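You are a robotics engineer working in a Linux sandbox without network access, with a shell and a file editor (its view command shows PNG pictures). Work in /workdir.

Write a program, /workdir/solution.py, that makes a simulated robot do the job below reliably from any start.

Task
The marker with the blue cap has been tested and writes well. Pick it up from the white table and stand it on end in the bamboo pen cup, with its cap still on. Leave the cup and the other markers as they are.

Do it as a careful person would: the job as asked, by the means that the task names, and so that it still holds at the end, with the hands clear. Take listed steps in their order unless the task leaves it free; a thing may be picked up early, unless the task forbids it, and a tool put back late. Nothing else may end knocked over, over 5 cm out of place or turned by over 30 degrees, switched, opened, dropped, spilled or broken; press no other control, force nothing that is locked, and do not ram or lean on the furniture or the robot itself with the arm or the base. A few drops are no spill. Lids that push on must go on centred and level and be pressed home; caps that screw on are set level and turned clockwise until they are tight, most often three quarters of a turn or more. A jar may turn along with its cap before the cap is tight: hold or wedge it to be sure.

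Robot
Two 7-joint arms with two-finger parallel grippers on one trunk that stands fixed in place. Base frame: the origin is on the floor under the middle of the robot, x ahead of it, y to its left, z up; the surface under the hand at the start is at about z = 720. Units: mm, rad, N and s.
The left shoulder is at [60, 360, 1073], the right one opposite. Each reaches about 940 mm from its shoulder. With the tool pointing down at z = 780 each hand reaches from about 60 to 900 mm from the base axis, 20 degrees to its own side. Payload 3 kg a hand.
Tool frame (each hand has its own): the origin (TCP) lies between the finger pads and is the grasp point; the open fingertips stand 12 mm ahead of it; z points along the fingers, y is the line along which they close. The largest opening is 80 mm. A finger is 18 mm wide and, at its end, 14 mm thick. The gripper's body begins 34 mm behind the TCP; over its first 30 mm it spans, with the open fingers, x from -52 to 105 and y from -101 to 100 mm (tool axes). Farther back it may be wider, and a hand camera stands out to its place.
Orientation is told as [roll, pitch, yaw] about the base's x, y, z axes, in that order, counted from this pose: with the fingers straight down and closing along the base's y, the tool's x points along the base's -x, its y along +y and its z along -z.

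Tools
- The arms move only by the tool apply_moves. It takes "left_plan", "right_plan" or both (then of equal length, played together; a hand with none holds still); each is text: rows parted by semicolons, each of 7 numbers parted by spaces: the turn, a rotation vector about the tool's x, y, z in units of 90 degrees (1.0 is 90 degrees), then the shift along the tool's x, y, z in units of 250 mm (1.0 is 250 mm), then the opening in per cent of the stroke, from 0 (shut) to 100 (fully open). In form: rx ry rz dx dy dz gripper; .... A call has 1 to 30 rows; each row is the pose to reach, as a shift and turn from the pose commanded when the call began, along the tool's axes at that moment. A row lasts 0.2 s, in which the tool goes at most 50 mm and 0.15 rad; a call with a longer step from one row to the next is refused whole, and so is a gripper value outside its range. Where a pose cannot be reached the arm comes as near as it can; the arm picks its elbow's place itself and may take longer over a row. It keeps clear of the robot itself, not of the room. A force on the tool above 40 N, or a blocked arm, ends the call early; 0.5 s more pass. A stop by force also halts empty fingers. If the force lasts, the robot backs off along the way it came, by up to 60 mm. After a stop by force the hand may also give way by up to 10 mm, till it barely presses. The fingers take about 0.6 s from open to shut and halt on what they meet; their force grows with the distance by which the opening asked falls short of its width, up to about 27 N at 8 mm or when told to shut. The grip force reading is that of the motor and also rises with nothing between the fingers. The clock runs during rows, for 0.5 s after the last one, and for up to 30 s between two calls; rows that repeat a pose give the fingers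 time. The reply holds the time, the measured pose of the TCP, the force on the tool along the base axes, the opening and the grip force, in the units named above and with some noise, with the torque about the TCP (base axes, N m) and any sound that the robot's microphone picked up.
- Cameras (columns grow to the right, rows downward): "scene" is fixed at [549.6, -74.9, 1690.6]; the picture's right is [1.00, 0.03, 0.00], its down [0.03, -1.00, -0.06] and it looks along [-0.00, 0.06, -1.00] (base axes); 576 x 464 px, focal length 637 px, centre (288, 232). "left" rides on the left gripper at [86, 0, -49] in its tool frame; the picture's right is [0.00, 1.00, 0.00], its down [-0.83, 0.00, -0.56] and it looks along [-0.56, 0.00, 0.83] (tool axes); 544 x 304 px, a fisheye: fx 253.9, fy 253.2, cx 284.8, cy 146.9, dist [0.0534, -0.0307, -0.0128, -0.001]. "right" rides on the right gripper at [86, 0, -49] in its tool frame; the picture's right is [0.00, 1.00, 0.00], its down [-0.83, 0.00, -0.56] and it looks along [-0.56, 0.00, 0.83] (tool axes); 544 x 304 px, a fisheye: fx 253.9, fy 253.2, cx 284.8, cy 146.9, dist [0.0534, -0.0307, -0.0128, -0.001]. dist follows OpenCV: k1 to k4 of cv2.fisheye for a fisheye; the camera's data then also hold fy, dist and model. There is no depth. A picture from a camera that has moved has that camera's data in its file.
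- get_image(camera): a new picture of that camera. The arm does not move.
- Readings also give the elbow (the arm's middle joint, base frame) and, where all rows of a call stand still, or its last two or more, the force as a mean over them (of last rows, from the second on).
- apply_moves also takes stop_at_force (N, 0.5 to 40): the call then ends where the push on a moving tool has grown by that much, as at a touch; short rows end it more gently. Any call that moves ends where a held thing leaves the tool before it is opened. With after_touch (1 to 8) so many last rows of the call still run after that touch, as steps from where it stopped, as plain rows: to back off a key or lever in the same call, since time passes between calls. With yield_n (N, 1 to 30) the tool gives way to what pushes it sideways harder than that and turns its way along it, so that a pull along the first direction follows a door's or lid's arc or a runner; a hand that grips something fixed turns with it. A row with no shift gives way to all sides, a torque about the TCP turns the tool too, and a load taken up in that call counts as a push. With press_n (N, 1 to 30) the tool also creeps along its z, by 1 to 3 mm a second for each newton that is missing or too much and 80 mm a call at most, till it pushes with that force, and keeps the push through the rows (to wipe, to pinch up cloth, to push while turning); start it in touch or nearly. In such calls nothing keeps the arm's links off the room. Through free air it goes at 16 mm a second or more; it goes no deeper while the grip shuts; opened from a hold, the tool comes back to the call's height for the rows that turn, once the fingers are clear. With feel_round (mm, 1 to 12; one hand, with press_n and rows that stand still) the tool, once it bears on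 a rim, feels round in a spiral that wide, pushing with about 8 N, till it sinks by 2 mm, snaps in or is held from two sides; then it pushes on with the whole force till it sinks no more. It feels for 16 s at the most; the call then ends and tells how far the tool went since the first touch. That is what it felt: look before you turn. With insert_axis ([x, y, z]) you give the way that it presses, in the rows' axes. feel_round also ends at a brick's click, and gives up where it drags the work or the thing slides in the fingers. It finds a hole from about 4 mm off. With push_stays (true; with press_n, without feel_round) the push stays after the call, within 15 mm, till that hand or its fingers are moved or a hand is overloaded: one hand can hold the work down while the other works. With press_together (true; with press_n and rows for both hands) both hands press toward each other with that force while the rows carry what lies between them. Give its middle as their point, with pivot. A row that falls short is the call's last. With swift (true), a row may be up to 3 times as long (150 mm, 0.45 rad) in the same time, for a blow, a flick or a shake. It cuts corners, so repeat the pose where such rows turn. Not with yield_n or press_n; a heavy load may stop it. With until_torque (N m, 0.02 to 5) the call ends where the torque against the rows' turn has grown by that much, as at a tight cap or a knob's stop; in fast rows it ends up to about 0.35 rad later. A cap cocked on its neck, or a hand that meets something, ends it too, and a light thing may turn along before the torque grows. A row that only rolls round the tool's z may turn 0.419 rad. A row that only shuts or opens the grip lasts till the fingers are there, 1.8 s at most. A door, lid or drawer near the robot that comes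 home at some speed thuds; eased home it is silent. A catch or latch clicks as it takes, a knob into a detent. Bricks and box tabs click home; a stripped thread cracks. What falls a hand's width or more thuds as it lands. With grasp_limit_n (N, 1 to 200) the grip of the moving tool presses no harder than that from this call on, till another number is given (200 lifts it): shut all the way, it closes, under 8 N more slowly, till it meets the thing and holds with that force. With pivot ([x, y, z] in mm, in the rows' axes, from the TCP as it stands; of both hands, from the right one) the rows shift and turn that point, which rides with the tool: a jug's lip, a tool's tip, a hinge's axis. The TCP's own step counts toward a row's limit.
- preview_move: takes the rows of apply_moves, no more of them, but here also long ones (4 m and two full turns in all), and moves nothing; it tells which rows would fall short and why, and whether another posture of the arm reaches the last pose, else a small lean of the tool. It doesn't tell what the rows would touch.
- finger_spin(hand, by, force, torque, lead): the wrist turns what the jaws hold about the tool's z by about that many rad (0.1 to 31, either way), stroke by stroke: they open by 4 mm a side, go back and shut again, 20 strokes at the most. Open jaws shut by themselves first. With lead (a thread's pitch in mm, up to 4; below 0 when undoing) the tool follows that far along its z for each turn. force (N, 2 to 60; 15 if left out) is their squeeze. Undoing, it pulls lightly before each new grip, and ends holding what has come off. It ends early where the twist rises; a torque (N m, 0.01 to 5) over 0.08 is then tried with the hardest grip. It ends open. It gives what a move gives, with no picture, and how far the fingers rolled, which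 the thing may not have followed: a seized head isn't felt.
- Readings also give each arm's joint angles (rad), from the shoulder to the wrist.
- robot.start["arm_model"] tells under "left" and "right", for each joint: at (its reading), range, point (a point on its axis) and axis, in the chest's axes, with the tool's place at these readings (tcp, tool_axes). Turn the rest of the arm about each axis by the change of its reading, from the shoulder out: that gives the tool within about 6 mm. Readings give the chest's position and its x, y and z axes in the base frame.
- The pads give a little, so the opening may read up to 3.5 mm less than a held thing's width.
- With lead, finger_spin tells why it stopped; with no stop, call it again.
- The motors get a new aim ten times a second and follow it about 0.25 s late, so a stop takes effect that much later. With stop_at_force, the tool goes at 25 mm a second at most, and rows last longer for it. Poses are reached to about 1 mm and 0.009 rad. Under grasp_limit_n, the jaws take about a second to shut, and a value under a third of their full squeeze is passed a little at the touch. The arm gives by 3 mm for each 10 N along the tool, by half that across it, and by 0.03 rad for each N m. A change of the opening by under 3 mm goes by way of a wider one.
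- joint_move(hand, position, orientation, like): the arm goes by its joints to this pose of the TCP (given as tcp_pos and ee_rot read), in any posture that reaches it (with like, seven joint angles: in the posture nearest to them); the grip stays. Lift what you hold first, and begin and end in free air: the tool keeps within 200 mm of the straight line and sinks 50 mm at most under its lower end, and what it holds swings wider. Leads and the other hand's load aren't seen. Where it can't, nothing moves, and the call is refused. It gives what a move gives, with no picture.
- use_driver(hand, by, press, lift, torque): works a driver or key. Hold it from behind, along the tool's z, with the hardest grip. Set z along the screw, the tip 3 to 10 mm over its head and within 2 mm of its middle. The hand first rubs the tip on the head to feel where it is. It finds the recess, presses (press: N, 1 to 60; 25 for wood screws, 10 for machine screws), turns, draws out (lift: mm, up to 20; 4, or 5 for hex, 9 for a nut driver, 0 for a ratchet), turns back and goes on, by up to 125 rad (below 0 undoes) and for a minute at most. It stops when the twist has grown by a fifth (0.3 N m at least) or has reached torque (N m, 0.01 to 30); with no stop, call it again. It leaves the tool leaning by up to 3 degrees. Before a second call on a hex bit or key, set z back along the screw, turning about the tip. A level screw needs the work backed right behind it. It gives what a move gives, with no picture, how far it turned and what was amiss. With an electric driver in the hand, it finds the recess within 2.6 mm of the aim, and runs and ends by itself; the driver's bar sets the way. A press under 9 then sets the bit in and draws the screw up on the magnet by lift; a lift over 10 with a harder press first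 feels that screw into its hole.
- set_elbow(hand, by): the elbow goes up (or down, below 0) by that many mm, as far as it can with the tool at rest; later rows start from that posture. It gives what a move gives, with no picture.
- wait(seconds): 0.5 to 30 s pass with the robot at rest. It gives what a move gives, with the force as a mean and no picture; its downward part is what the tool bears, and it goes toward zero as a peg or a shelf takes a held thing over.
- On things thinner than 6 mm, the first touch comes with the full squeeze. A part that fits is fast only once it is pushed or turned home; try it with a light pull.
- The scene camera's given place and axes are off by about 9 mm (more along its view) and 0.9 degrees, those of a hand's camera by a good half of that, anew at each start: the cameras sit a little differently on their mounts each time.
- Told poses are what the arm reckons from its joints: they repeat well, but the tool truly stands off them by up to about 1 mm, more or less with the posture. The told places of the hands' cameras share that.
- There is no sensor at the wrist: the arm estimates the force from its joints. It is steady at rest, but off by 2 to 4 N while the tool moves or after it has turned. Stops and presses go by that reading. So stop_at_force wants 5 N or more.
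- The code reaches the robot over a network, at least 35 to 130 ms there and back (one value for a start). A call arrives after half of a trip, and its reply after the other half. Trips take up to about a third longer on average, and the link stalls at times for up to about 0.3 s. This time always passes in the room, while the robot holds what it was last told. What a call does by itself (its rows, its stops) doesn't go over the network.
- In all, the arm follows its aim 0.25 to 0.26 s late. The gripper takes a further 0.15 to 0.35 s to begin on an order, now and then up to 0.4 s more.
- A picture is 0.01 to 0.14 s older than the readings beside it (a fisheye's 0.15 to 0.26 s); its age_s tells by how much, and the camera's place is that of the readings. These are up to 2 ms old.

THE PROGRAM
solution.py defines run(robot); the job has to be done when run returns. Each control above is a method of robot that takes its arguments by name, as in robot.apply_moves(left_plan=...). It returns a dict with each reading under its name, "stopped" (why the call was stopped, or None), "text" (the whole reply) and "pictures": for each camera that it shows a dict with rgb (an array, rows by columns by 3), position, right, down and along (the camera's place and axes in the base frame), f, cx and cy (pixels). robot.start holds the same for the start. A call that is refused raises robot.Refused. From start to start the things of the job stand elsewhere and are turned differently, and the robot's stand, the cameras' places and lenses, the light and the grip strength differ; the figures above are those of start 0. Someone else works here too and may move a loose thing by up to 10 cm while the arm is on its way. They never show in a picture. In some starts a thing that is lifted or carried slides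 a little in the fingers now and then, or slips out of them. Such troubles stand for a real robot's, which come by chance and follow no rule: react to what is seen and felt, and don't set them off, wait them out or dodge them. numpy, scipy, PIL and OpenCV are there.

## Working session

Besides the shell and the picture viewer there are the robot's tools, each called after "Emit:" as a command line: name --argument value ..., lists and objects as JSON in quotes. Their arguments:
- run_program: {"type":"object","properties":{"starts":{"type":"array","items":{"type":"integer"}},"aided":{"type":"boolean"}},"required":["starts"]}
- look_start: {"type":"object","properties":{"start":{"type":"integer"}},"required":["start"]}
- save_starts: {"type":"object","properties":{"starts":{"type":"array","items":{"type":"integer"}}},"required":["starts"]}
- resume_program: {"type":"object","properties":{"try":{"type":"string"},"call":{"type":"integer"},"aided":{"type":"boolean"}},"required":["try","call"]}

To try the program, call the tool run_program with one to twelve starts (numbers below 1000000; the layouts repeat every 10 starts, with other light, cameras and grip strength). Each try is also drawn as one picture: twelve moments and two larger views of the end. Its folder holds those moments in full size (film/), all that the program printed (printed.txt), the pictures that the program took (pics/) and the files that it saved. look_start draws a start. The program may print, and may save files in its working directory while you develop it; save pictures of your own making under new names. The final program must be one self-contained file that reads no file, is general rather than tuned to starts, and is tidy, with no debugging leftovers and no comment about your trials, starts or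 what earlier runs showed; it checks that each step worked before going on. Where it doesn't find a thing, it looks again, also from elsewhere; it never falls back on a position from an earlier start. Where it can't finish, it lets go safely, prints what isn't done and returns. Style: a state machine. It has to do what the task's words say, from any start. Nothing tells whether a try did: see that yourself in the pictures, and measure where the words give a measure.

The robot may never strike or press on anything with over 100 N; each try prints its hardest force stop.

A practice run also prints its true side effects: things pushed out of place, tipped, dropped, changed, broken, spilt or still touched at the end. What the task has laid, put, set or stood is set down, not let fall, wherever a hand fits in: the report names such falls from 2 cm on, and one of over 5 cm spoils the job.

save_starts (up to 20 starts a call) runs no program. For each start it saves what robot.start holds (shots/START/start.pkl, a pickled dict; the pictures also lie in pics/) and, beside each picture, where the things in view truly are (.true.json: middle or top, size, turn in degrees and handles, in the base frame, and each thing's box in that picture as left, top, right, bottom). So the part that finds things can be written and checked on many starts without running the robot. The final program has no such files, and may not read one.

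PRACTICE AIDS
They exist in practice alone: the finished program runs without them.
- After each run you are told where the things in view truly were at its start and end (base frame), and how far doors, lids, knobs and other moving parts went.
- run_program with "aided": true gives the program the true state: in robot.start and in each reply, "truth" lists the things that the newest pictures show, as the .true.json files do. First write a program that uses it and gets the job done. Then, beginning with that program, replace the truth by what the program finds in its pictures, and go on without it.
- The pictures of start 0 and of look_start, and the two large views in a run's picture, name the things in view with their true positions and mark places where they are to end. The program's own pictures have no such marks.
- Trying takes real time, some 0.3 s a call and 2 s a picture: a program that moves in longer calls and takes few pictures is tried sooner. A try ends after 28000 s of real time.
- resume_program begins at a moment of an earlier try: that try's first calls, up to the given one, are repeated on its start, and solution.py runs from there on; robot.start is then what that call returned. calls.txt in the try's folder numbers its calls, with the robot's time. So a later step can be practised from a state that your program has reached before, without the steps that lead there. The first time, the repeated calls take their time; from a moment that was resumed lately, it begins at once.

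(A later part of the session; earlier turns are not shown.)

View /workdir/runs/017_start305/film.png

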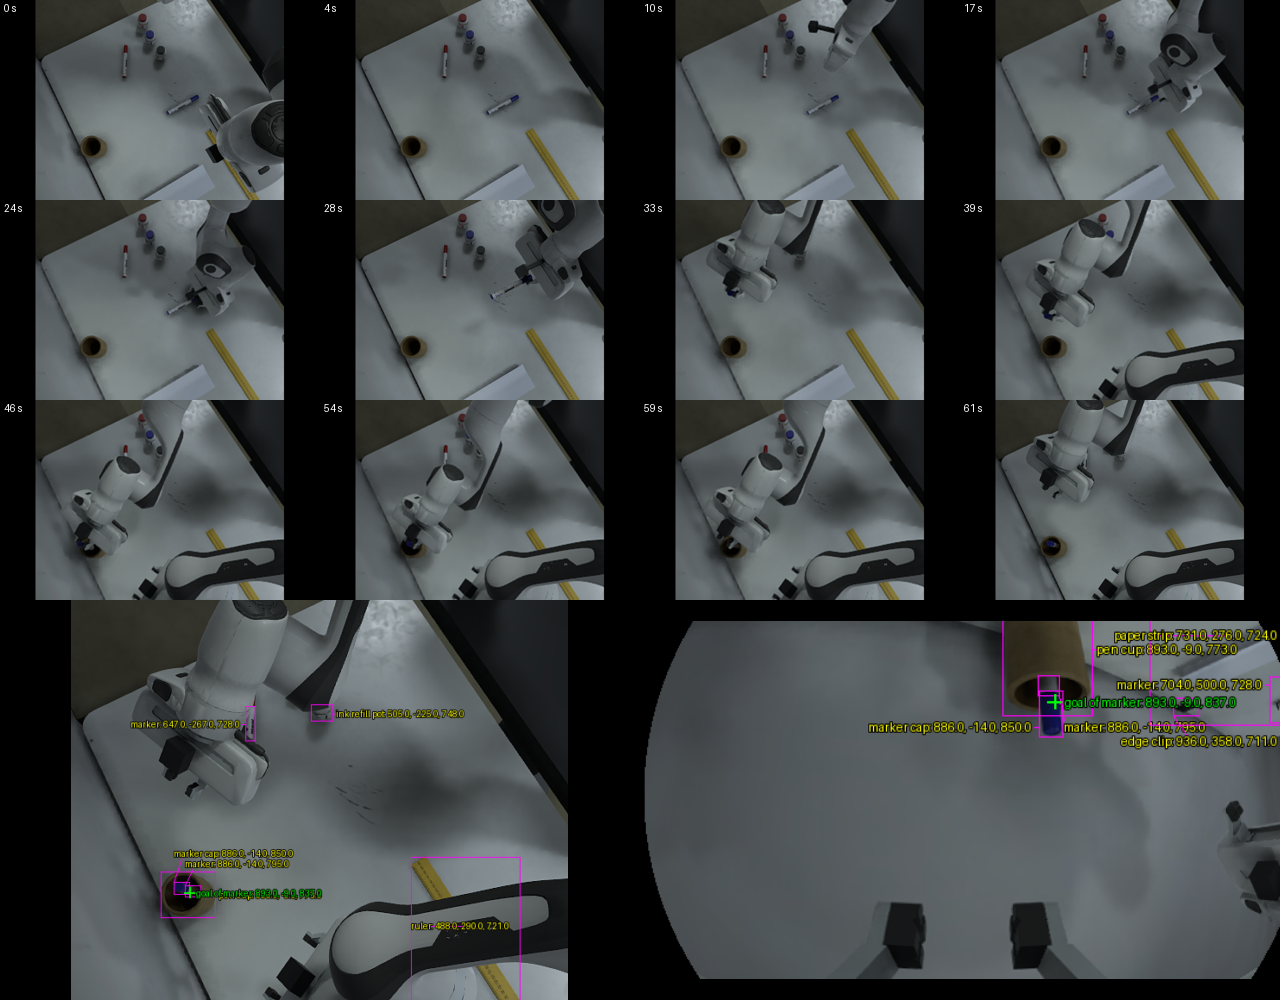

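Emit:
run_program --starts '[400,511,622,733,844,955,1066,2177,3288,4399,86420,913577]'

```text
start 400: the program ran to its end; ended at 64 s after 51 calls; force stops 0; side effects: none; picture: runs/018_start400/film.png
truly, at the start (base frame, mm): marker middle [534.0, 0.0, 728.0], turned -90.0 degrees; pen cup middle [735.0, -34.0, 773.0], turned 11.0 degrees; refill pot cap middle [510.0, -305.0, 772.0], turned -16.0 degrees; refill pot cap middle [505.0, -225.0, 772.0], turned -2.0 degrees; refill pot cap middle [500.0, -385.0, 772.0], turned -32.0 degrees; marker cap middle [619.0, -315.0, 729.0], turned -30.0 degrees; marker middle [647.0, -267.0, 728.0], turned -30.0 degrees; ink refill pot middle [510.0, -305.0, 748.0], turned -16.0 degrees; ink refill pot middle [505.0, -225.0, 748.0], turned -2.0 degrees; ink refill pot middle [500.0, -385.0, 748.0], turned -32.0 degrees; ruler middle [488.0, 290.0, 721.0], turned -88.0 degrees; marker cap middle [479.0, 0.0, 729.0], turned -90.0 degrees; marker cap middle [556.0, 439.0, 729.0], turned -70.0 degrees; paper strip middle [731.0, 276.0, 724.0], its own corners [[582.0, 322.0, 720.0], [583.0, 229.0, 738.0], [880.0, 232.0, 733.0], [879.0, 326.0, 720.0]], 100% lying open
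truly, at the end (base frame, mm): marker middle [732.0, -35.0, 795.0], turned 61.0 degrees; pen cup middle [735.0, -34.0, 773.0], turned 11.0 degrees; marker cap middle [732.0, -35.0, 850.0], turned 61.0 degrees; refill pot cap middle [505.0, -225.0, 772.0], turned -2.0 degrees; refill pot cap middle [510.0, -305.0, 772.0], turned -16.0 degrees; marker middle [647.0, -267.0, 728.0], turned -30.0 degrees; marker cap middle [619.0, -315.0, 729.0], turned -30.0 degrees; ink refill pot middle [505.0, -225.0, 748.0], turned -2.0 degrees; ink refill pot middle [510.0, -305.0, 748.0], turned -16.0 degrees; refill pot cap middle [500.0, -385.0, 772.0], turned -32.0 degrees; ink refill pot middle [500.0, -385.0, 748.0], turned -32.0 degrees; paper strip middle [731.0, 276.0, 724.0], its own corners [[582.0, 322.0, 720.0], [583.0, 229.0, 738.0], [880.0, 232.0, 733.0], [879.0, 326.0, 720.0]], 100% lying open; ruler middle [488.0, 290.0, 721.0], turned -88.0 degrees; marker cap middle [556.0, 439.0, 729.0], turned -70.0 degrees
The blue marker stands in the pen cup.

start 511: the program ran to its end; ended at 65 s after 50 calls; force stops 0; side effects: none; picture: runs/018_start511/film.png
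truly, at the start (base frame, mm): marker middle [534.0, 50.0, 728.0], turned -90.0 degrees; pen cup middle [716.0, 171.0, 773.0], turned -113.0 degrees; ruler middle [488.0, 340.0, 721.0], turned -88.0 degrees; refill pot cap middle [505.0, -175.0, 772.0], turned -2.0 degrees; marker cap middle [556.0, 489.0, 729.0], turned -70.0 degrees; refill pot cap middle [510.0, -255.0, 772.0], turned -16.0 degrees; marker middle [608.0, 508.0, 728.0], turned -70.0 degrees; ink refill pot middle [505.0, -175.0, 748.0], turned -2.0 degrees; paper strip middle [731.0, 326.0, 724.0], its own corners [[582.0, 372.0, 720.0], [583.0, 279.0, 738.0], [880.0, 282.0, 733.0], [879.0, 376.0, 720.0]], 100% lying open; marker cap middle [649.0, 550.0, 729.0], turned -90.0 degrees; ink refill pot middle [510.0, -255.0, 748.0], turned -16.0 degrees; refill pot cap middle [500.0, -335.0, 772.0], turned -32.0 degrees; marker middle [647.0, -217.0, 728.0], turned -30.0 degrees; marker cap middle [479.0, 50.0, 729.0], turned -90.0 degrees; marker cap middle [541.0, 618.0, 732.0], turned 2.0 degrees; marker cap middle [619.0, -265.0, 729.0], turned -30.0 degrees
truly, at the end (base frame, mm): marker middle [713.0, 168.0, 795.0], turned 130.0 degrees; pen cup middle [716.0, 171.0, 773.0], turned -113.0 degrees; marker cap middle [713.0, 168.0, 850.0], turned 130.0 degrees; ruler middle [488.0, 340.0, 721.0], turned -88.0 degrees; marker cap middle [556.0, 489.0, 729.0], turned -70.0 degrees; paper strip middle [731.0, 326.0, 724.0], its own corners [[582.0, 372.0, 720.0], [583.0, 279.0, 738.0], [880.0, 282.0, 733.0], [879.0, 376.0, 720.0]], 100% lying open; marker middle [608.0, 508.0, 728.0], turned -70.0 degrees; marker cap middle [649.0, 550.0, 729.0], turned -90.0 degrees; marker middle [704.0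, 550.0, 728.0], turned -90.0 degrees; refill pot cap middle [505.0, -175.0, 772.0], turned -2.0 degrees; marker cap middle [541.0, 618.0, 732.0], turned 2.0 degrees; ink refill pot middle [505.0, -175.0, 748.0], turned -2.0 degrees; marker middle [647.0, -217.0, 728.0], turned -30.0 degrees; marker middle [508.0, 667.0, 731.0], turned -2.0 degrees; refill pot cap middle [510.0, -255.0, 772.0], turned -16.0 degrees; tray of untested markers middle [525.0, 670.0, 727.0], turned -90.0 degrees
The blue marker stands in the pen cup.

start 622: the program ran to its end; ended at 65 s after 51 calls; force stops 0; side effects: none; picture: runs/018_start622/film.png
truly, at the start (base frame, mm): marker middle [534.0, -50.0, 728.0], turned -90.0 degrees; pen cup middle [717.0, -104.0, 773.0], turned 22.0 degrees; refill pot cap middle [510.0, -355.0, 772.0], turned -16.0 degrees; refill pot cap middle [505.0, -275.0, 772.0], turned -2.0 degrees; refill pot cap middle [500.0, -435.0, 772.0], turned -32.0 degrees; ink refill pot middle [510.0, -355.0, 748.0], turned -16.0 degrees; marker cap middle [619.0, -365.0, 729.0], turned -30.0 degrees; marker middle [647.0, -317.0, 728.0], turned -30.0 degrees; ink refill pot middle [505.0, -275.0, 748.0], turned -2.0 degrees; ink refill pot middle [500.0, -435.0, 748.0], turned -32.0 degrees; ruler middle [488.0, 240.0, 721.0], turned -88.0 degrees; paper strip middle [731.0, 226.0, 724.0], its own corners [[582.0, 272.0, 720.0], [583.0, 179.0, 738.0], [880.0, 182.0, 733.0], [879.0, 276.0, 720.0]], 100% lying open
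truly, at the end (base frame, mm): marker middle [715.0, -103.0, 795.0], turned 57.0 degrees; pen cup middle [717.0, -104.0, 773.0], turned 22.0 degrees; refill pot cap middle [505.0, -275.0, 772.0], turned -2.0 degrees; marker cap middle [715.0, -103.0, 850.0], turned 57.0 degrees; refill pot cap middle [510.0, -355.0, 772.0], turned -16.0 degrees; marker middle [647.0, -317.0, 728.0], turned -30.0 degrees; marker cap middle [619.0, -365.0, 729.0], turned -30.0 degrees; ink refill pot middle [505.0, -275.0, 748.0], turned -2.0 degrees; ink refill pot middle [510.0, -355.0, 748.0], turned -16.0 degrees; refill pot cap middle [500.0, -435.0, 772.0], turned -32.0 degrees; ink refill pot middle [500.0, -435.0, 748.0], turned -32.0 degrees; paper strip middle [731.0, 226.0, 724.0], its own corners [[582.0, 272.0, 720.0], [583.0, 179.0, 738.0], [880.0, 182.0, 733.0], [879.0, 276.0, 720.0]], 100% lying open; ruler middle [488.0, 240.0, 721.0], turned -88.0 degrees
The blue marker stands in the pen cup.

start 733: the program ran to its end; ended at 62 s after 50 calls; force stops 0; side effects: none; picture: runs/018_start733/film.png
truly, at the start (base frame, mm): marker middle [534.0, -50.0, 728.0], turned -90.0 degrees; pen cup middle [752.0, 41.0, 773.0], turned -124.0 degrees; refill pot cap middle [510.0, -355.0, 772.0], turned -16.0 degrees; refill pot cap middle [505.0, -275.0, 772.0], turned -2.0 degrees; refill pot cap middle [500.0, -435.0, 772.0], turned -32.0 degrees; ink refill pot middle [510.0, -355.0, 748.0], turned -16.0 degrees; ink refill pot middle [505.0, -275.0, 748.0], turned -2.0 degrees; marker cap middle [619.0, -365.0, 729.0], turned -30.0 degrees; marker middle [647.0, -317.0, 728.0], turned -30.0 degrees; ink refill pot middle [500.0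, -435.0, 748.0], turned -32.0 degrees; ruler middle [488.0, 240.0, 721.0], turned -88.0 degrees; marker cap middle [556.0, 388.0, 729.0], turned -70.0 degrees; marker cap middle [479.0, -50.0, 729.0], turned -90.0 degrees; paper strip middle [731.0, 226.0, 724.0], its own corners [[582.0, 272.0, 720.0], [583.0, 179.0, 738.0], [880.0, 182.0, 733.0], [879.0, 276.0, 720.0]], 100% lying open; marker middle [608.0, 407.0, 728.0], turned -70.0 degrees
truly, at the end (base frame, mm): marker middle [752.0, 39.0, 795.0], turned 118.0 degrees; pen cup middle [752.0, 41.0, 773.0], turned -124.0 degrees; marker cap middle [752.0, 39.0, 850.0], turned 118.0 degrees; paper strip middle [731.0, 226.0, 724.0], its own corners [[582.0, 272.0, 720.0], [583.0, 179.0, 738.0], [880.0, 182.0, 733.0], [879.0, 276.0, 720.0]], 100% lying open; ruler middle [488.0, 240.0, 721.0], turned -88.0 degrees; marker middle [608.0, 407.0, 728.0], turned -70.0 degrees; marker cap middle [556.0, 388.0, 729.0], turned -70.0 degrees; marker cap middle [649.0, 450.0, 729.0], turned -90.0 degrees; marker middle [704.0, 450.0, 728.0], turned -90.0 degrees; refill pot cap middle [505.0, -275.0, 772.0], turned -2.0 degrees; marker middle [647.0, -317.0, 728.0], turned -30.0 degrees; ink refill pot middle [505.0, -275.0, 748.0], turned -2.0 degrees; marker cap middle [541.0, 518.0, 732.0], turned 2.0 degrees; refill pot cap middle [510.0, -355.0, 772.0], turned -16.0 degrees; edge clip middle [936.0, 308.0, 711.0], turned -90.0 degrees; marker cap middle [619.0, -365.0, 729.0], turned -30.0 degrees
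The blue marker stands in the pen cup.

start 844: the program ran to its end; ended at 65 s after 51 calls; force stops 0; side effects: none; picture: runs/018_start844/film.png
truly, at the start (base frame, mm): marker middle [534.0, 50.0, 728.0], turned -90.0 degrees; pen cup middle [822.0, -117.0, 773.0], turned -20.0 degrees; refill pot cap middle [510.0, -255.0, 772.0], turned -16.0 degrees; refill pot cap middle [500.0, -335.0, 772.0], turned -32.0 degrees; refill pot cap middle [505.0, -175.0, 772.0], turned -2.0 degrees; ink refill pot middle [510.0, -255.0, 748.0], turned -16.0 degrees; marker cap middle [619.0, -265.0, 729.0], turned -30.0 degrees; ink refill pot middle [500.0, -335.0, 748.0], turned -32.0 degrees; marker middle [647.0, -217.0, 728.0], turned -30.0 degrees; ink refill pot middle [505.0, -175.0, 748.0], turned -2.0 degrees; marker cap middle [479.0, 50.0, 729.0], turned -90.0 degrees; ruler middle [488.0, 340.0, 721.0], turned -88.0 degrees
truly, at the end (base frame, mm): marker middle [822.0, -118.0, 795.0], turned 106.0 degrees; pen cup middle [822.0, -117.0, 773.0], turned -20.0 degrees; marker cap middle [822.0, -118.0, 850.0], turned 106.0 degrees; marker middle [647.0, -217.0, 728.0], turned -30.0 degrees; marker cap middle [619.0, -265.0, 729.0], turned -30.0 degrees; refill pot cap middle [510.0, -255.0, 772.0], turned -16.0 degrees; refill pot cap middle [505.0, -175.0, 772.0], turned -2.0 degrees; ink refill pot middle [510.0, -255.0, 748.0], turned -16.0 degrees; refill pot cap middle [500.0, -335.0, 772.0], turned -32.0 degrees; ink refill pot middle [505.0, -175.0, 748.0], turned -2.0 degrees; paper strip middle [731.0, 326.0, 724.0], its own corners [[582.0, 372.0, 720.0], [583.0, 279.0, 738.0], [880.0, 282.0, 733.0], [879.0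, 376.0, 720.0]], 100% lying open; ink refill pot middle [500.0, -335.0, 748.0], turned -32.0 degrees; ruler middle [488.0, 340.0, 721.0], turned -88.0 degrees
The blue marker stands in the pen cup.

start 955: the program ran to its end; ended at 62 s after 51 calls; force stops 0; side effects: none; picture: runs/018_start955/film.png
truly, at the start (base frame, mm): marker middle [534.0, 0.0, 728.0], turned -90.0 degrees; pen cup middle [893.0, -9.0, 773.0], turned -101.0 degrees; refill pot cap middle [505.0, -225.0, 772.0], turned -2.0 degrees; refill pot cap middle [510.0, -305.0, 772.0], turned -16.0 degrees; refill pot cap middle [500.0, -385.0, 772.0], turned -32.0 degrees; ink refill pot middle [505.0, -225.0, 748.0], turned -2.0 degrees; ink refill pot middle [510.0, -305.0, 748.0], turned -16.0 degrees; ink refill pot middle [500.0, -385.0, 748.0], turned -32.0 degrees; marker cap middle [619.0, -315.0, 729.0], turned -30.0 degrees; marker middle [647.0, -267.0, 728.0], turned -30.0 degrees; marker cap middle [479.0, 0.0, 729.0], turned -90.0 degrees; ruler middle [488.0, 290.0, 721.0], turned -88.0 degrees
truly, at the end (base frame, mm): marker middle [895.0, -17.0, 795.0], turned 101.0 degrees; pen cup middle [893.0, -9.0, 773.0], turned -101.0 degrees; marker cap middle [895.0, -17.0, 850.0], turned 101.0 degrees; paper strip middle [731.0, 276.0, 724.0], its own corners [[582.0, 322.0, 720.0], [583.0, 229.0, 738.0], [880.0, 232.0, 733.0], [879.0, 326.0, 720.0]], 100% lying open; marker middle [647.0, -267.0, 728.0], turned -30.0 degrees; edge clip middle [936.0, 358.0, 711.0], turned -90.0 degrees; marker cap middle [619.0, -315.0, 729.0], turned -30.0 degrees; refill pot cap middle [505.0, -225.0, 772.0], turned -2.0 degrees; ruler middle [488.0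, 290.0, 721.0], turned -88.0 degrees; ink refill pot middle [505.0, -225.0, 748.0], turned -2.0 degrees; marker middle [704.0, 500.0, 728.0], turned -90.0 degrees; refill pot cap middle [510.0, -305.0, 772.0], turned -16.0 degrees; ink refill pot middle [510.0, -305.0, 748.0], turned -16.0 degrees; refill pot cap middle [500.0, -385.0, 772.0], turned -32.0 degrees
The blue marker stands in the pen cup.

start 1066: the program ran to its end; ended at 62 s after 50 calls; force stops 0; side effects: none; picture: runs/018_start1066/film.png
truly, at the start (base frame, mm): marker middle [584.0, 50.0, 728.0], turned -90.0 degrees; pen cup middle [817.0, -26.0, 773.0], turned -111.0 degrees; ruler middle [538.0, 340.0, 721.0], turned -88.0 degrees; refill pot cap middle [555.0, -175.0, 772.0], turned -2.0 degrees; refill pot cap middle [560.0, -255.0, 772.0], turned -16.0 degrees; marker cap middle [606.0, 488.0, 729.0], turned -70.0 degrees; ink refill pot middle [555.0, -175.0, 748.0], turned -2.0 degrees; paper strip middle [781.0, 326.0, 724.0], its own corners [[632.0, 372.0, 720.0], [633.0, 279.0, 738.0], [930.0, 282.0, 733.0], [929.0, 376.0, 720.0]], 100% lying open; marker middle [658.0, 507.0, 728.0], turned -70.0 degrees; refill pot cap middle [550.0, -335.0, 772.0], turned -32.0 degrees; ink refill pot middle [560.0, -255.0, 748.0], turned -16.0 degrees; marker cap middle [699.0, 550.0, 729.0], turned -90.0 degrees; ink refill pot middle [550.0, -335.0, 748.0], turned -32.0 degrees; marker cap middle [529.0, 50.0, 729.0], turned -90.0 degrees; marker cap middle [669.0, -265.0, 729.0], turned -30.0 degrees; marker cap middle [591.0, 618.0, 732.0], turned 2.0 degrees
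truly, at the end (base frame, mm): marker middle [818.0, -24.0, 795.0], turned 65.0 degrees; pen cup middle [817.0, -26.0, 773.0], turned -111.0 degrees; marker cap middle [818.0, -24.0, 850.0], turned 65.0 degrees; marker middle [697.0, -217.0, 728.0], turned -30.0 degrees; marker cap middle [669.0, -265.0, 729.0], turned -30.0 degrees; refill pot cap middle [560.0, -255.0, 772.0], turned -16.0 degrees; refill pot cap middle [555.0, -175.0, 772.0], turned -2.0 degrees; ink refill pot middle [560.0, -255.0, 748.0], turned -16.0 degrees; refill pot cap middle [550.0, -335.0, 772.0], turned -32.0 degrees; ink refill pot middle [555.0, -175.0, 748.0], turned -2.0 degrees; ink refill pot middle [550.0, -335.0, 748.0], turned -32.0 degrees; paper strip middle [781.0, 326.0, 724.0], its own corners [[632.0, 372.0, 720.0], [633.0, 279.0, 738.0], [930.0, 282.0, 733.0], [929.0, 376.0, 720.0]], 100% lying open; ruler middle [538.0, 340.0, 721.0], turned -88.0 degrees
The blue marker stands in the pen cup.

start 2177: the program ran to its end; ended at 64 s after 50 calls; force stops 0; side effects: none; picture: runs/018_start2177/film.png
truly, at the start (base frame, mm): marker middle [534.0, 50.0, 728.0], turned -90.0 degrees; pen cup middle [706.0, 142.0, 773.0], turned -13.0 degrees; refill pot cap middle [505.0, -175.0, 772.0], turned -2.0 degrees; refill pot cap middle [510.0, -255.0, 772.0], turned -16.0 degrees; ink refill pot middle [505.0, -175.0, 748.0], turned -2.0 degrees; ink refill pot middle [510.0, -255.0, 748.0], turned -16.0 degrees; refill pot cap middle [500.0, -335.0, 772.0], turned -32.0 degrees; ink refill pot middle [500.0, -335.0, 748.0], turned -32.0 degrees; marker cap middle [619.0, -265.0, 729.0], turned -30.0 degrees; marker middle [647.0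, -217.0, 728.0], turned -30.0 degrees; marker cap middle [479.0, 50.0, 729.0], turned -90.0 degrees; ruler middle [488.0, 340.0, 721.0], turned -88.0 degrees
truly, at the end (base frame, mm): marker middle [703.0, 139.0, 795.0], turned 129.0 degrees; pen cup middle [706.0, 142.0, 773.0], turned -13.0 degrees; marker cap middle [703.0, 139.0, 850.0], turned 129.0 degrees; ruler middle [488.0, 340.0, 721.0], turned -88.0 degrees; paper strip middle [731.0, 326.0, 724.0], its own corners [[582.0, 372.0, 720.0], [583.0, 279.0, 738.0], [880.0, 282.0, 733.0], [879.0, 376.0, 720.0]], 100% lying open; marker cap middle [556.0, 489.0, 729.0], turned -70.0 degrees; marker middle [608.0, 508.0, 728.0], turned -70.0 degrees; refill pot cap middle [505.0, -175.0, 772.0], turned -2.0 degrees; marker cap middle [649.0, 550.0, 729.0], turned -90.0 degrees; ink refill pot middle [505.0, -175.0, 748.0], turned -2.0 degrees; marker middle [647.0, -217.0, 728.0], turned -30.0 degrees; marker middle [704.0, 550.0, 728.0], turned -90.0 degrees; refill pot cap middle [510.0, -255.0, 772.0], turned -16.0 degrees; marker cap middle [541.0, 618.0, 732.0], turned 2.0 degrees; marker cap middle [619.0, -265.0, 729.0], turned -30.0 degrees; ink refill pot middle [510.0, -255.0, 748.0], turned -16.0 degrees
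The blue marker stands in the pen cup.

start 3288: the program ran to its end; ended at 62 s after 51 calls; force stops 0; side effects: none; picture: runs/018_start3288/film.png
truly, at the start (base frame, mm): marker middle [584.0, -50.0, 728.0], turned -90.0 degrees; pen cup middle [747.0, -97.0, 773.0], turned 66.0 degrees; refill pot cap middle [555.0, -275.0, 772.0], turned -2.0 degrees; refill pot cap middle [560.0, -355.0, 772.0], turned -16.0 degrees; ink refill pot middle [555.0, -275.0, 748.0], turned -2.0 degrees; ink refill pot middle [560.0, -355.0, 748.0], turned -16.0 degrees; refill pot cap middle [550.0, -435.0, 772.0], turned -32.0 degrees; ruler middle [538.0, 240.0, 721.0], turned -88.0 degrees; ink refill pot middle [550.0, -435.0, 748.0], turned -32.0 degrees; marker cap middle [529.0, -50.0, 729.0], turned -90.0 degrees; marker middle [697.0, -317.0, 728.0], turned -30.0 degrees; marker cap middle [669.0, -365.0, 729.0], turned -30.0 degrees
truly, at the end (base frame, mm): marker middle [745.0, -107.0, 795.0], turned 24.0 degrees; pen cup middle [747.0, -97.0, 773.0], turned 66.0 degrees; refill pot cap middle [555.0, -275.0, 772.0], turned -2.0 degrees; refill pot cap middle [560.0, -355.0, 772.0], turned -16.0 degrees; marker cap middle [745.0, -107.0, 850.0], turned 24.0 degrees; ink refill pot middle [555.0, -275.0, 748.0], turned -2.0 degrees; ink refill pot middle [560.0, -355.0, 748.0], turned -16.0 degrees; marker cap middle [669.0, -365.0, 729.0], turned -30.0 degrees; marker middle [697.0, -317.0, 728.0], turned -30.0 degrees; refill pot cap middle [550.0, -435.0, 772.0], turned -32.0 degrees; ink refill pot middle [550.0, -435.0, 748.0], turned -32.0 degrees; paper strip middle [781.0, 226.0, 724.0], its own corners [[632.0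, 272.0, 720.0], [633.0, 179.0, 738.0], [930.0, 182.0, 733.0], [929.0, 276.0, 720.0]], 100% lying open; ruler middle [538.0, 240.0, 721.0], turned -88.0 degrees; marker cap middle [606.0, 388.0, 729.0], turned -70.0 degrees
The blue marker stands in the pen cup.

start 4399: the program ran to its end; ended at 65 s after 51 calls; force stops 0; side effects: none; picture: runs/018_start4399/film.png
truly, at the start (base frame, mm): marker middle [584.0, 0.0, 728.0], turned -90.0 degrees; pen cup middle [810.0, 56.0, 773.0], turned 59.0 degrees; marker cap middle [606.0, 438.0, 729.0], turned -70.0 degrees; ruler middle [538.0, 290.0, 721.0], turned -88.0 degrees; marker middle [658.0, 457.0, 728.0], turned -70.0 degrees; refill pot cap middle [555.0, -225.0, 772.0], turned -2.0 degrees; marker cap middle [699.0, 500.0, 729.0], turned -90.0 degrees; refill pot cap middle [560.0, -305.0, 772.0], turned -16.0 degrees; ink refill pot middle [555.0, -225.0, 748.0], turned -2.0 degrees; marker cap middle [591.0, 568.0, 732.0], turned 2.0 degrees; paper strip middle [781.0, 276.0, 724.0], its own corners [[632.0, 322.0, 720.0], [633.0, 229.0, 738.0], [930.0, 232.0, 733.0], [929.0, 326.0, 720.0]], 100% lying open; marker middle [754.0, 500.0, 728.0], turned -90.0 degrees; ink refill pot middle [560.0, -305.0, 748.0], turned -16.0 degrees; refill pot cap middle [550.0, -385.0, 772.0], turned -32.0 degrees; marker middle [558.0, 617.0, 731.0], turned -2.0 degrees; marker middle [697.0, -267.0, 728.0], turned -30.0 degrees
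truly, at the end (base frame, mm): marker middle [814.0, 53.0, 795.0], turned 117.0 degrees; pen cup middle [810.0, 56.0, 773.0], turned 59.0 degrees; marker cap middle [814.0, 53.0, 850.0], turned 117.0 degrees; paper strip middle [781.0, 276.0, 724.0], its own corners [[632.0, 322.0, 720.0], [633.0, 229.0, 738.0], [930.0, 232.0, 733.0], [929.0, 326.0, 720.0]], 100% lying open; ruler middle [538.0, 290.0, 721.0], turned -88.0 degrees; marker cap middle [606.0, 438.0, 729.0], turned -70.0 degrees; marker middle [658.0, 457.0, 728.0], turned -70.0 degrees; refill pot cap middle [555.0, -225.0, 772.0], turned -2.0 degrees; marker middle [697.0, -267.0, 728.0], turned -30.0 degrees; marker cap middle [699.0, 500.0, 729.0], turned -90.0 degrees; ink refill pot middle [555.0, -225.0, 748.0], turned -2.0 degrees; marker middle [754.0, 500.0, 728.0], turned -90.0 degrees; refill pot cap middle [560.0, -305.0, 772.0], turned -16.0 degrees; marker cap middle [669.0, -315.0, 729.0], turned -30.0 degrees; ink refill pot middle [560.0, -305.0, 748.0], turned -16.0 degrees; edge clip middle [986.0, 358.0, 711.0], turned -90.0 degrees
The blue marker stands in the pen cup.

start 86420: the program ran to its end; ended at 60 s after 50 calls; force stops 0; side effects: none; picture: runs/018_start86420/film.png
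truly, at the start (base frame, mm): marker middle [534.0, 0.0, 728.0], turned -90.0 degrees; pen cup middle [735.0, -34.0, 773.0], turned 11.0 degrees; refill pot cap middle [505.0, -225.0, 772.0], turned -2.0 degrees; refill pot cap middle [510.0, -305.0, 772.0], turned -16.0 degrees; ink refill pot middle [505.0, -225.0, 748.0], turned -2.0 degrees; refill pot cap middle [500.0, -385.0, 772.0], turned -32.0 degrees; ink refill pot middle [510.0, -305.0, 748.0], turned -16.0 degrees; ink refill pot middle [500.0, -385.0, 748.0], turned -32.0 degrees; marker cap middle [619.0, -315.0, 729.0], turned -30.0 degrees; marker middle [647.0, -267.0, 728.0], turned -30.0 degrees; paper strip middle [731.0, 276.0, 724.0], its own corners [[582.0, 322.0, 720.0], [583.0, 229.0, 738.0], [880.0, 232.0, 733.0], [879.0, 326.0, 720.0]], 100% lying open; marker cap middle [479.0, 0.0, 729.0], turned -90.0 degrees; ruler middle [488.0, 290.0, 721.0], turned -88.0 degrees; marker cap middle [556.0, 438.0, 729.0], turned -70.0 degrees; marker middle [608.0, 457.0, 728.0], turned -70.0 degrees
truly, at the end (base frame, mm): marker middle [732.0, -26.0, 795.0], turned 86.0 degrees; pen cup middle [735.0, -34.0, 773.0], turned 11.0 degrees; marker cap middle [732.0, -26.0, 850.0], turned 86.0 degrees; refill pot cap middle [505.0, -225.0, 772.0], turned -2.0 degrees; refill pot cap middle [510.0, -305.0, 772.0], turned -16.0 degrees; marker middle [647.0, -267.0, 728.0], turned -30.0 degrees; ink refill pot middle [505.0, -225.0, 748.0], turned -2.0 degrees; marker cap middle [619.0, -315.0, 729.0], turned -30.0 degrees; ink refill pot middle [510.0, -305.0, 748.0], turned -16.0 degrees; refill pot cap middle [500.0, -385.0, 772.0], turned -32.0 degrees; ink refill pot middle [500.0, -385.0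, 748.0], turned -32.0 degrees; paper strip middle [731.0, 276.0, 724.0], its own corners [[582.0, 322.0, 720.0], [583.0, 229.0, 738.0], [880.0, 232.0, 733.0], [879.0, 326.0, 720.0]], 100% lying open; ruler middle [488.0, 290.0, 721.0], turned -88.0 degrees; marker cap middle [556.0, 438.0, 729.0], turned -70.0 degrees; marker middle [608.0, 457.0, 728.0], turned -70.0 degrees
The blue marker stands in the pen cup.

start 913577: the program ran to its end; ended at 63 s after 50 calls; force stops 0; side effects: none; picture: runs/018_start913577/film.png
truly, at the start (base frame, mm): marker middle [534.0, 50.0, 728.0], turned -90.0 degrees; pen cup middle [706.0, 142.0, 773.0], turned -13.0 degrees; refill pot cap middle [505.0, -175.0, 772.0], turned -2.0 degrees; refill pot cap middle [510.0, -255.0, 772.0], turned -16.0 degrees; ink refill pot middle [505.0, -175.0, 748.0], turned -2.0 degrees; ink refill pot middle [510.0, -255.0, 748.0], turned -16.0 degrees; marker middle [647.0, -217.0, 728.0], turned -30.0 degrees; refill pot cap middle [500.0, -335.0, 772.0], turned -32.0 degrees; marker cap middle [479.0, 50.0, 729.0], turned -90.0 degrees; marker cap middle [619.0, -265.0, 729.0], turned -30.0 degrees; ink refill pot middle [500.0, -335.0, 748.0], turned -32.0 degrees; marker cap middle [556.0, 489.0, 729.0], turned -70.0 degrees; ruler middle [488.0, 340.0, 721.0], turned -88.0 degrees; marker middle [608.0, 508.0, 728.0], turned -70.0 degrees; paper strip middle [731.0, 326.0, 724.0], its own corners [[582.0, 372.0, 720.0], [583.0, 279.0, 738.0], [880.0, 282.0, 733.0], [879.0, 376.0, 720.0]], 100% lying open; marker cap middle [649.0, 550.0, 729.0], turned -90.0 degrees
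truly, at the end (base frame, mm): marker middle [705.0, 142.0, 795.0], turned 126.0 degrees; pen cup middle [706.0, 142.0, 773.0], turned -13.0 degrees; marker cap middle [705.0, 142.0, 850.0], turned 126.0 degrees; ruler middle [488.0, 340.0, 721.0], turned -88.0 degrees; paper strip middle [731.0, 326.0, 724.0], its own corners [[582.0, 372.0, 720.0], [583.0, 279.0, 738.0], [880.0, 282.0, 733.0], [879.0, 376.0, 720.0]], 100% lying open; marker cap middle [556.0, 489.0, 729.0], turned -70.0 degrees; marker middle [608.0, 508.0, 728.0], turned -70.0 degrees; marker cap middle [649.0, 550.0, 729.0], turned -90.0 degrees; refill pot cap middle [505.0, -175.0, 772.0], turned -2.0 degrees; marker middle [704.0, 550.0, 728.0], turned -90.0 degrees; ink refill pot middle [505.0, -175.0, 748.0], turned -2.0 degrees; marker middle [647.0, -217.0, 728.0], turned -30.0 degrees; marker cap middle [541.0, 618.0, 732.0], turned 2.0 degrees; refill pot cap middle [510.0, -255.0, 772.0], turned -16.0 degrees; marker cap middle [619.0, -265.0, 729.0], turned -30.0 degrees; ink refill pot middle [510.0, -255.0, 748.0], turned -16.0 degrees
The blue marker stands in the pen cup.
```

```bash
cd /workdir && for d in runs/017_* runs/018_*; do cmp -s $d/solution.py solution.py && s=same || s=DIFF; echo "$d $s: $(tr '\n' '|' < $d/printed.txt)"; done; grep -n -i -E "open\(|pickle|truth|import os|start [0-9]" solution.py
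```

```text
runs/017_start300 same: The blue marker stands in the pen cup.|
runs/017_start301 same: The blue marker stands in the pen cup.|
runs/017_start302 same: The blue marker stands in the pen cup.|
runs/017_start303 same: The blue marker stands in the pen cup.|
runs/017_start304 same: The blue marker stands in the pen cup.|
runs/017_start305 same: The blue marker stands in the pen cup.|
runs/017_start306 same: The blue marker stands in the pen cup.|
runs/017_start307 same: The blue marker stands in the pen cup.|
runs/017_start308 same: The blue marker stands in the pen cup.|
runs/017_start309 same: The blue marker stands in the pen cup.|
runs/017_start48215 same: The blue marker stands in the pen cup.|
runs/017_start731906 same: The blue marker stands in the pen cup.|
runs/018_start1066 same: The blue marker stands in the pen cup.|
runs/018_start2177 same: The blue marker stands in the pen cup.|
runs/018_start3288 same: The blue marker stands in the pen cup.|
runs/018_start400 same: The blue marker stands in the pen cup.|
runs/018_start4399 same: The blue marker stands in the pen cup.|
runs/018_start511 same: The blue marker stands in the pen cup.|
runs/018_start622 same: The blue marker stands in the pen cup.|
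runs/018_start733 same: The blue marker stands in the pen cup.|
runs/018_start844 same: The blue marker stands in the pen cup.|
runs/018_start86420 same: The blue marker stands in the pen cup.|
runs/018_start913577 same: The blue marker stands in the pen cup.|
runs/018_start955 same: The blue marker stands in the pen cup.|
```

View /workdir/runs/018_start3288/film.png

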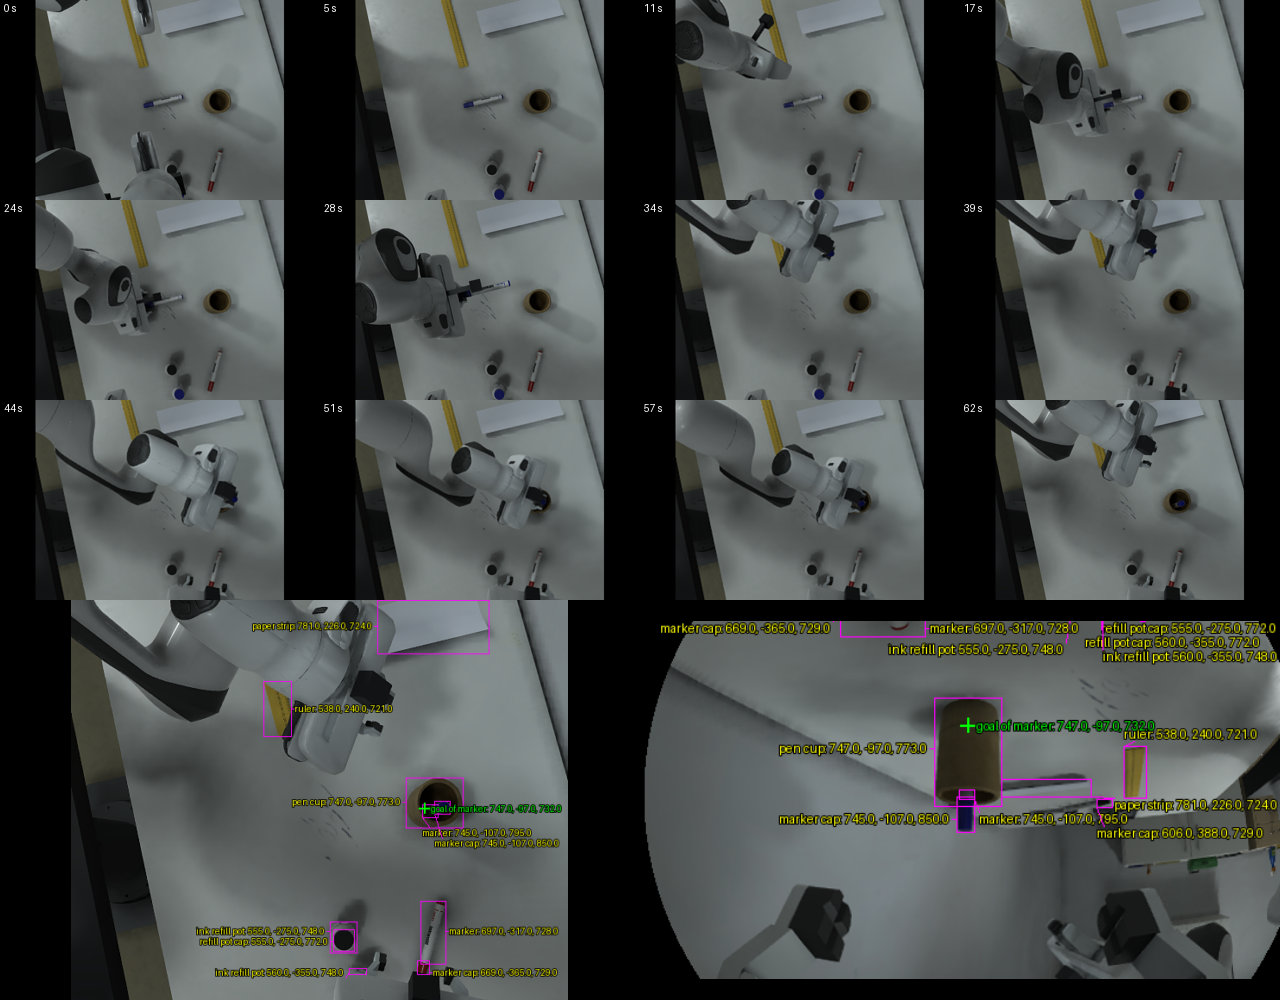

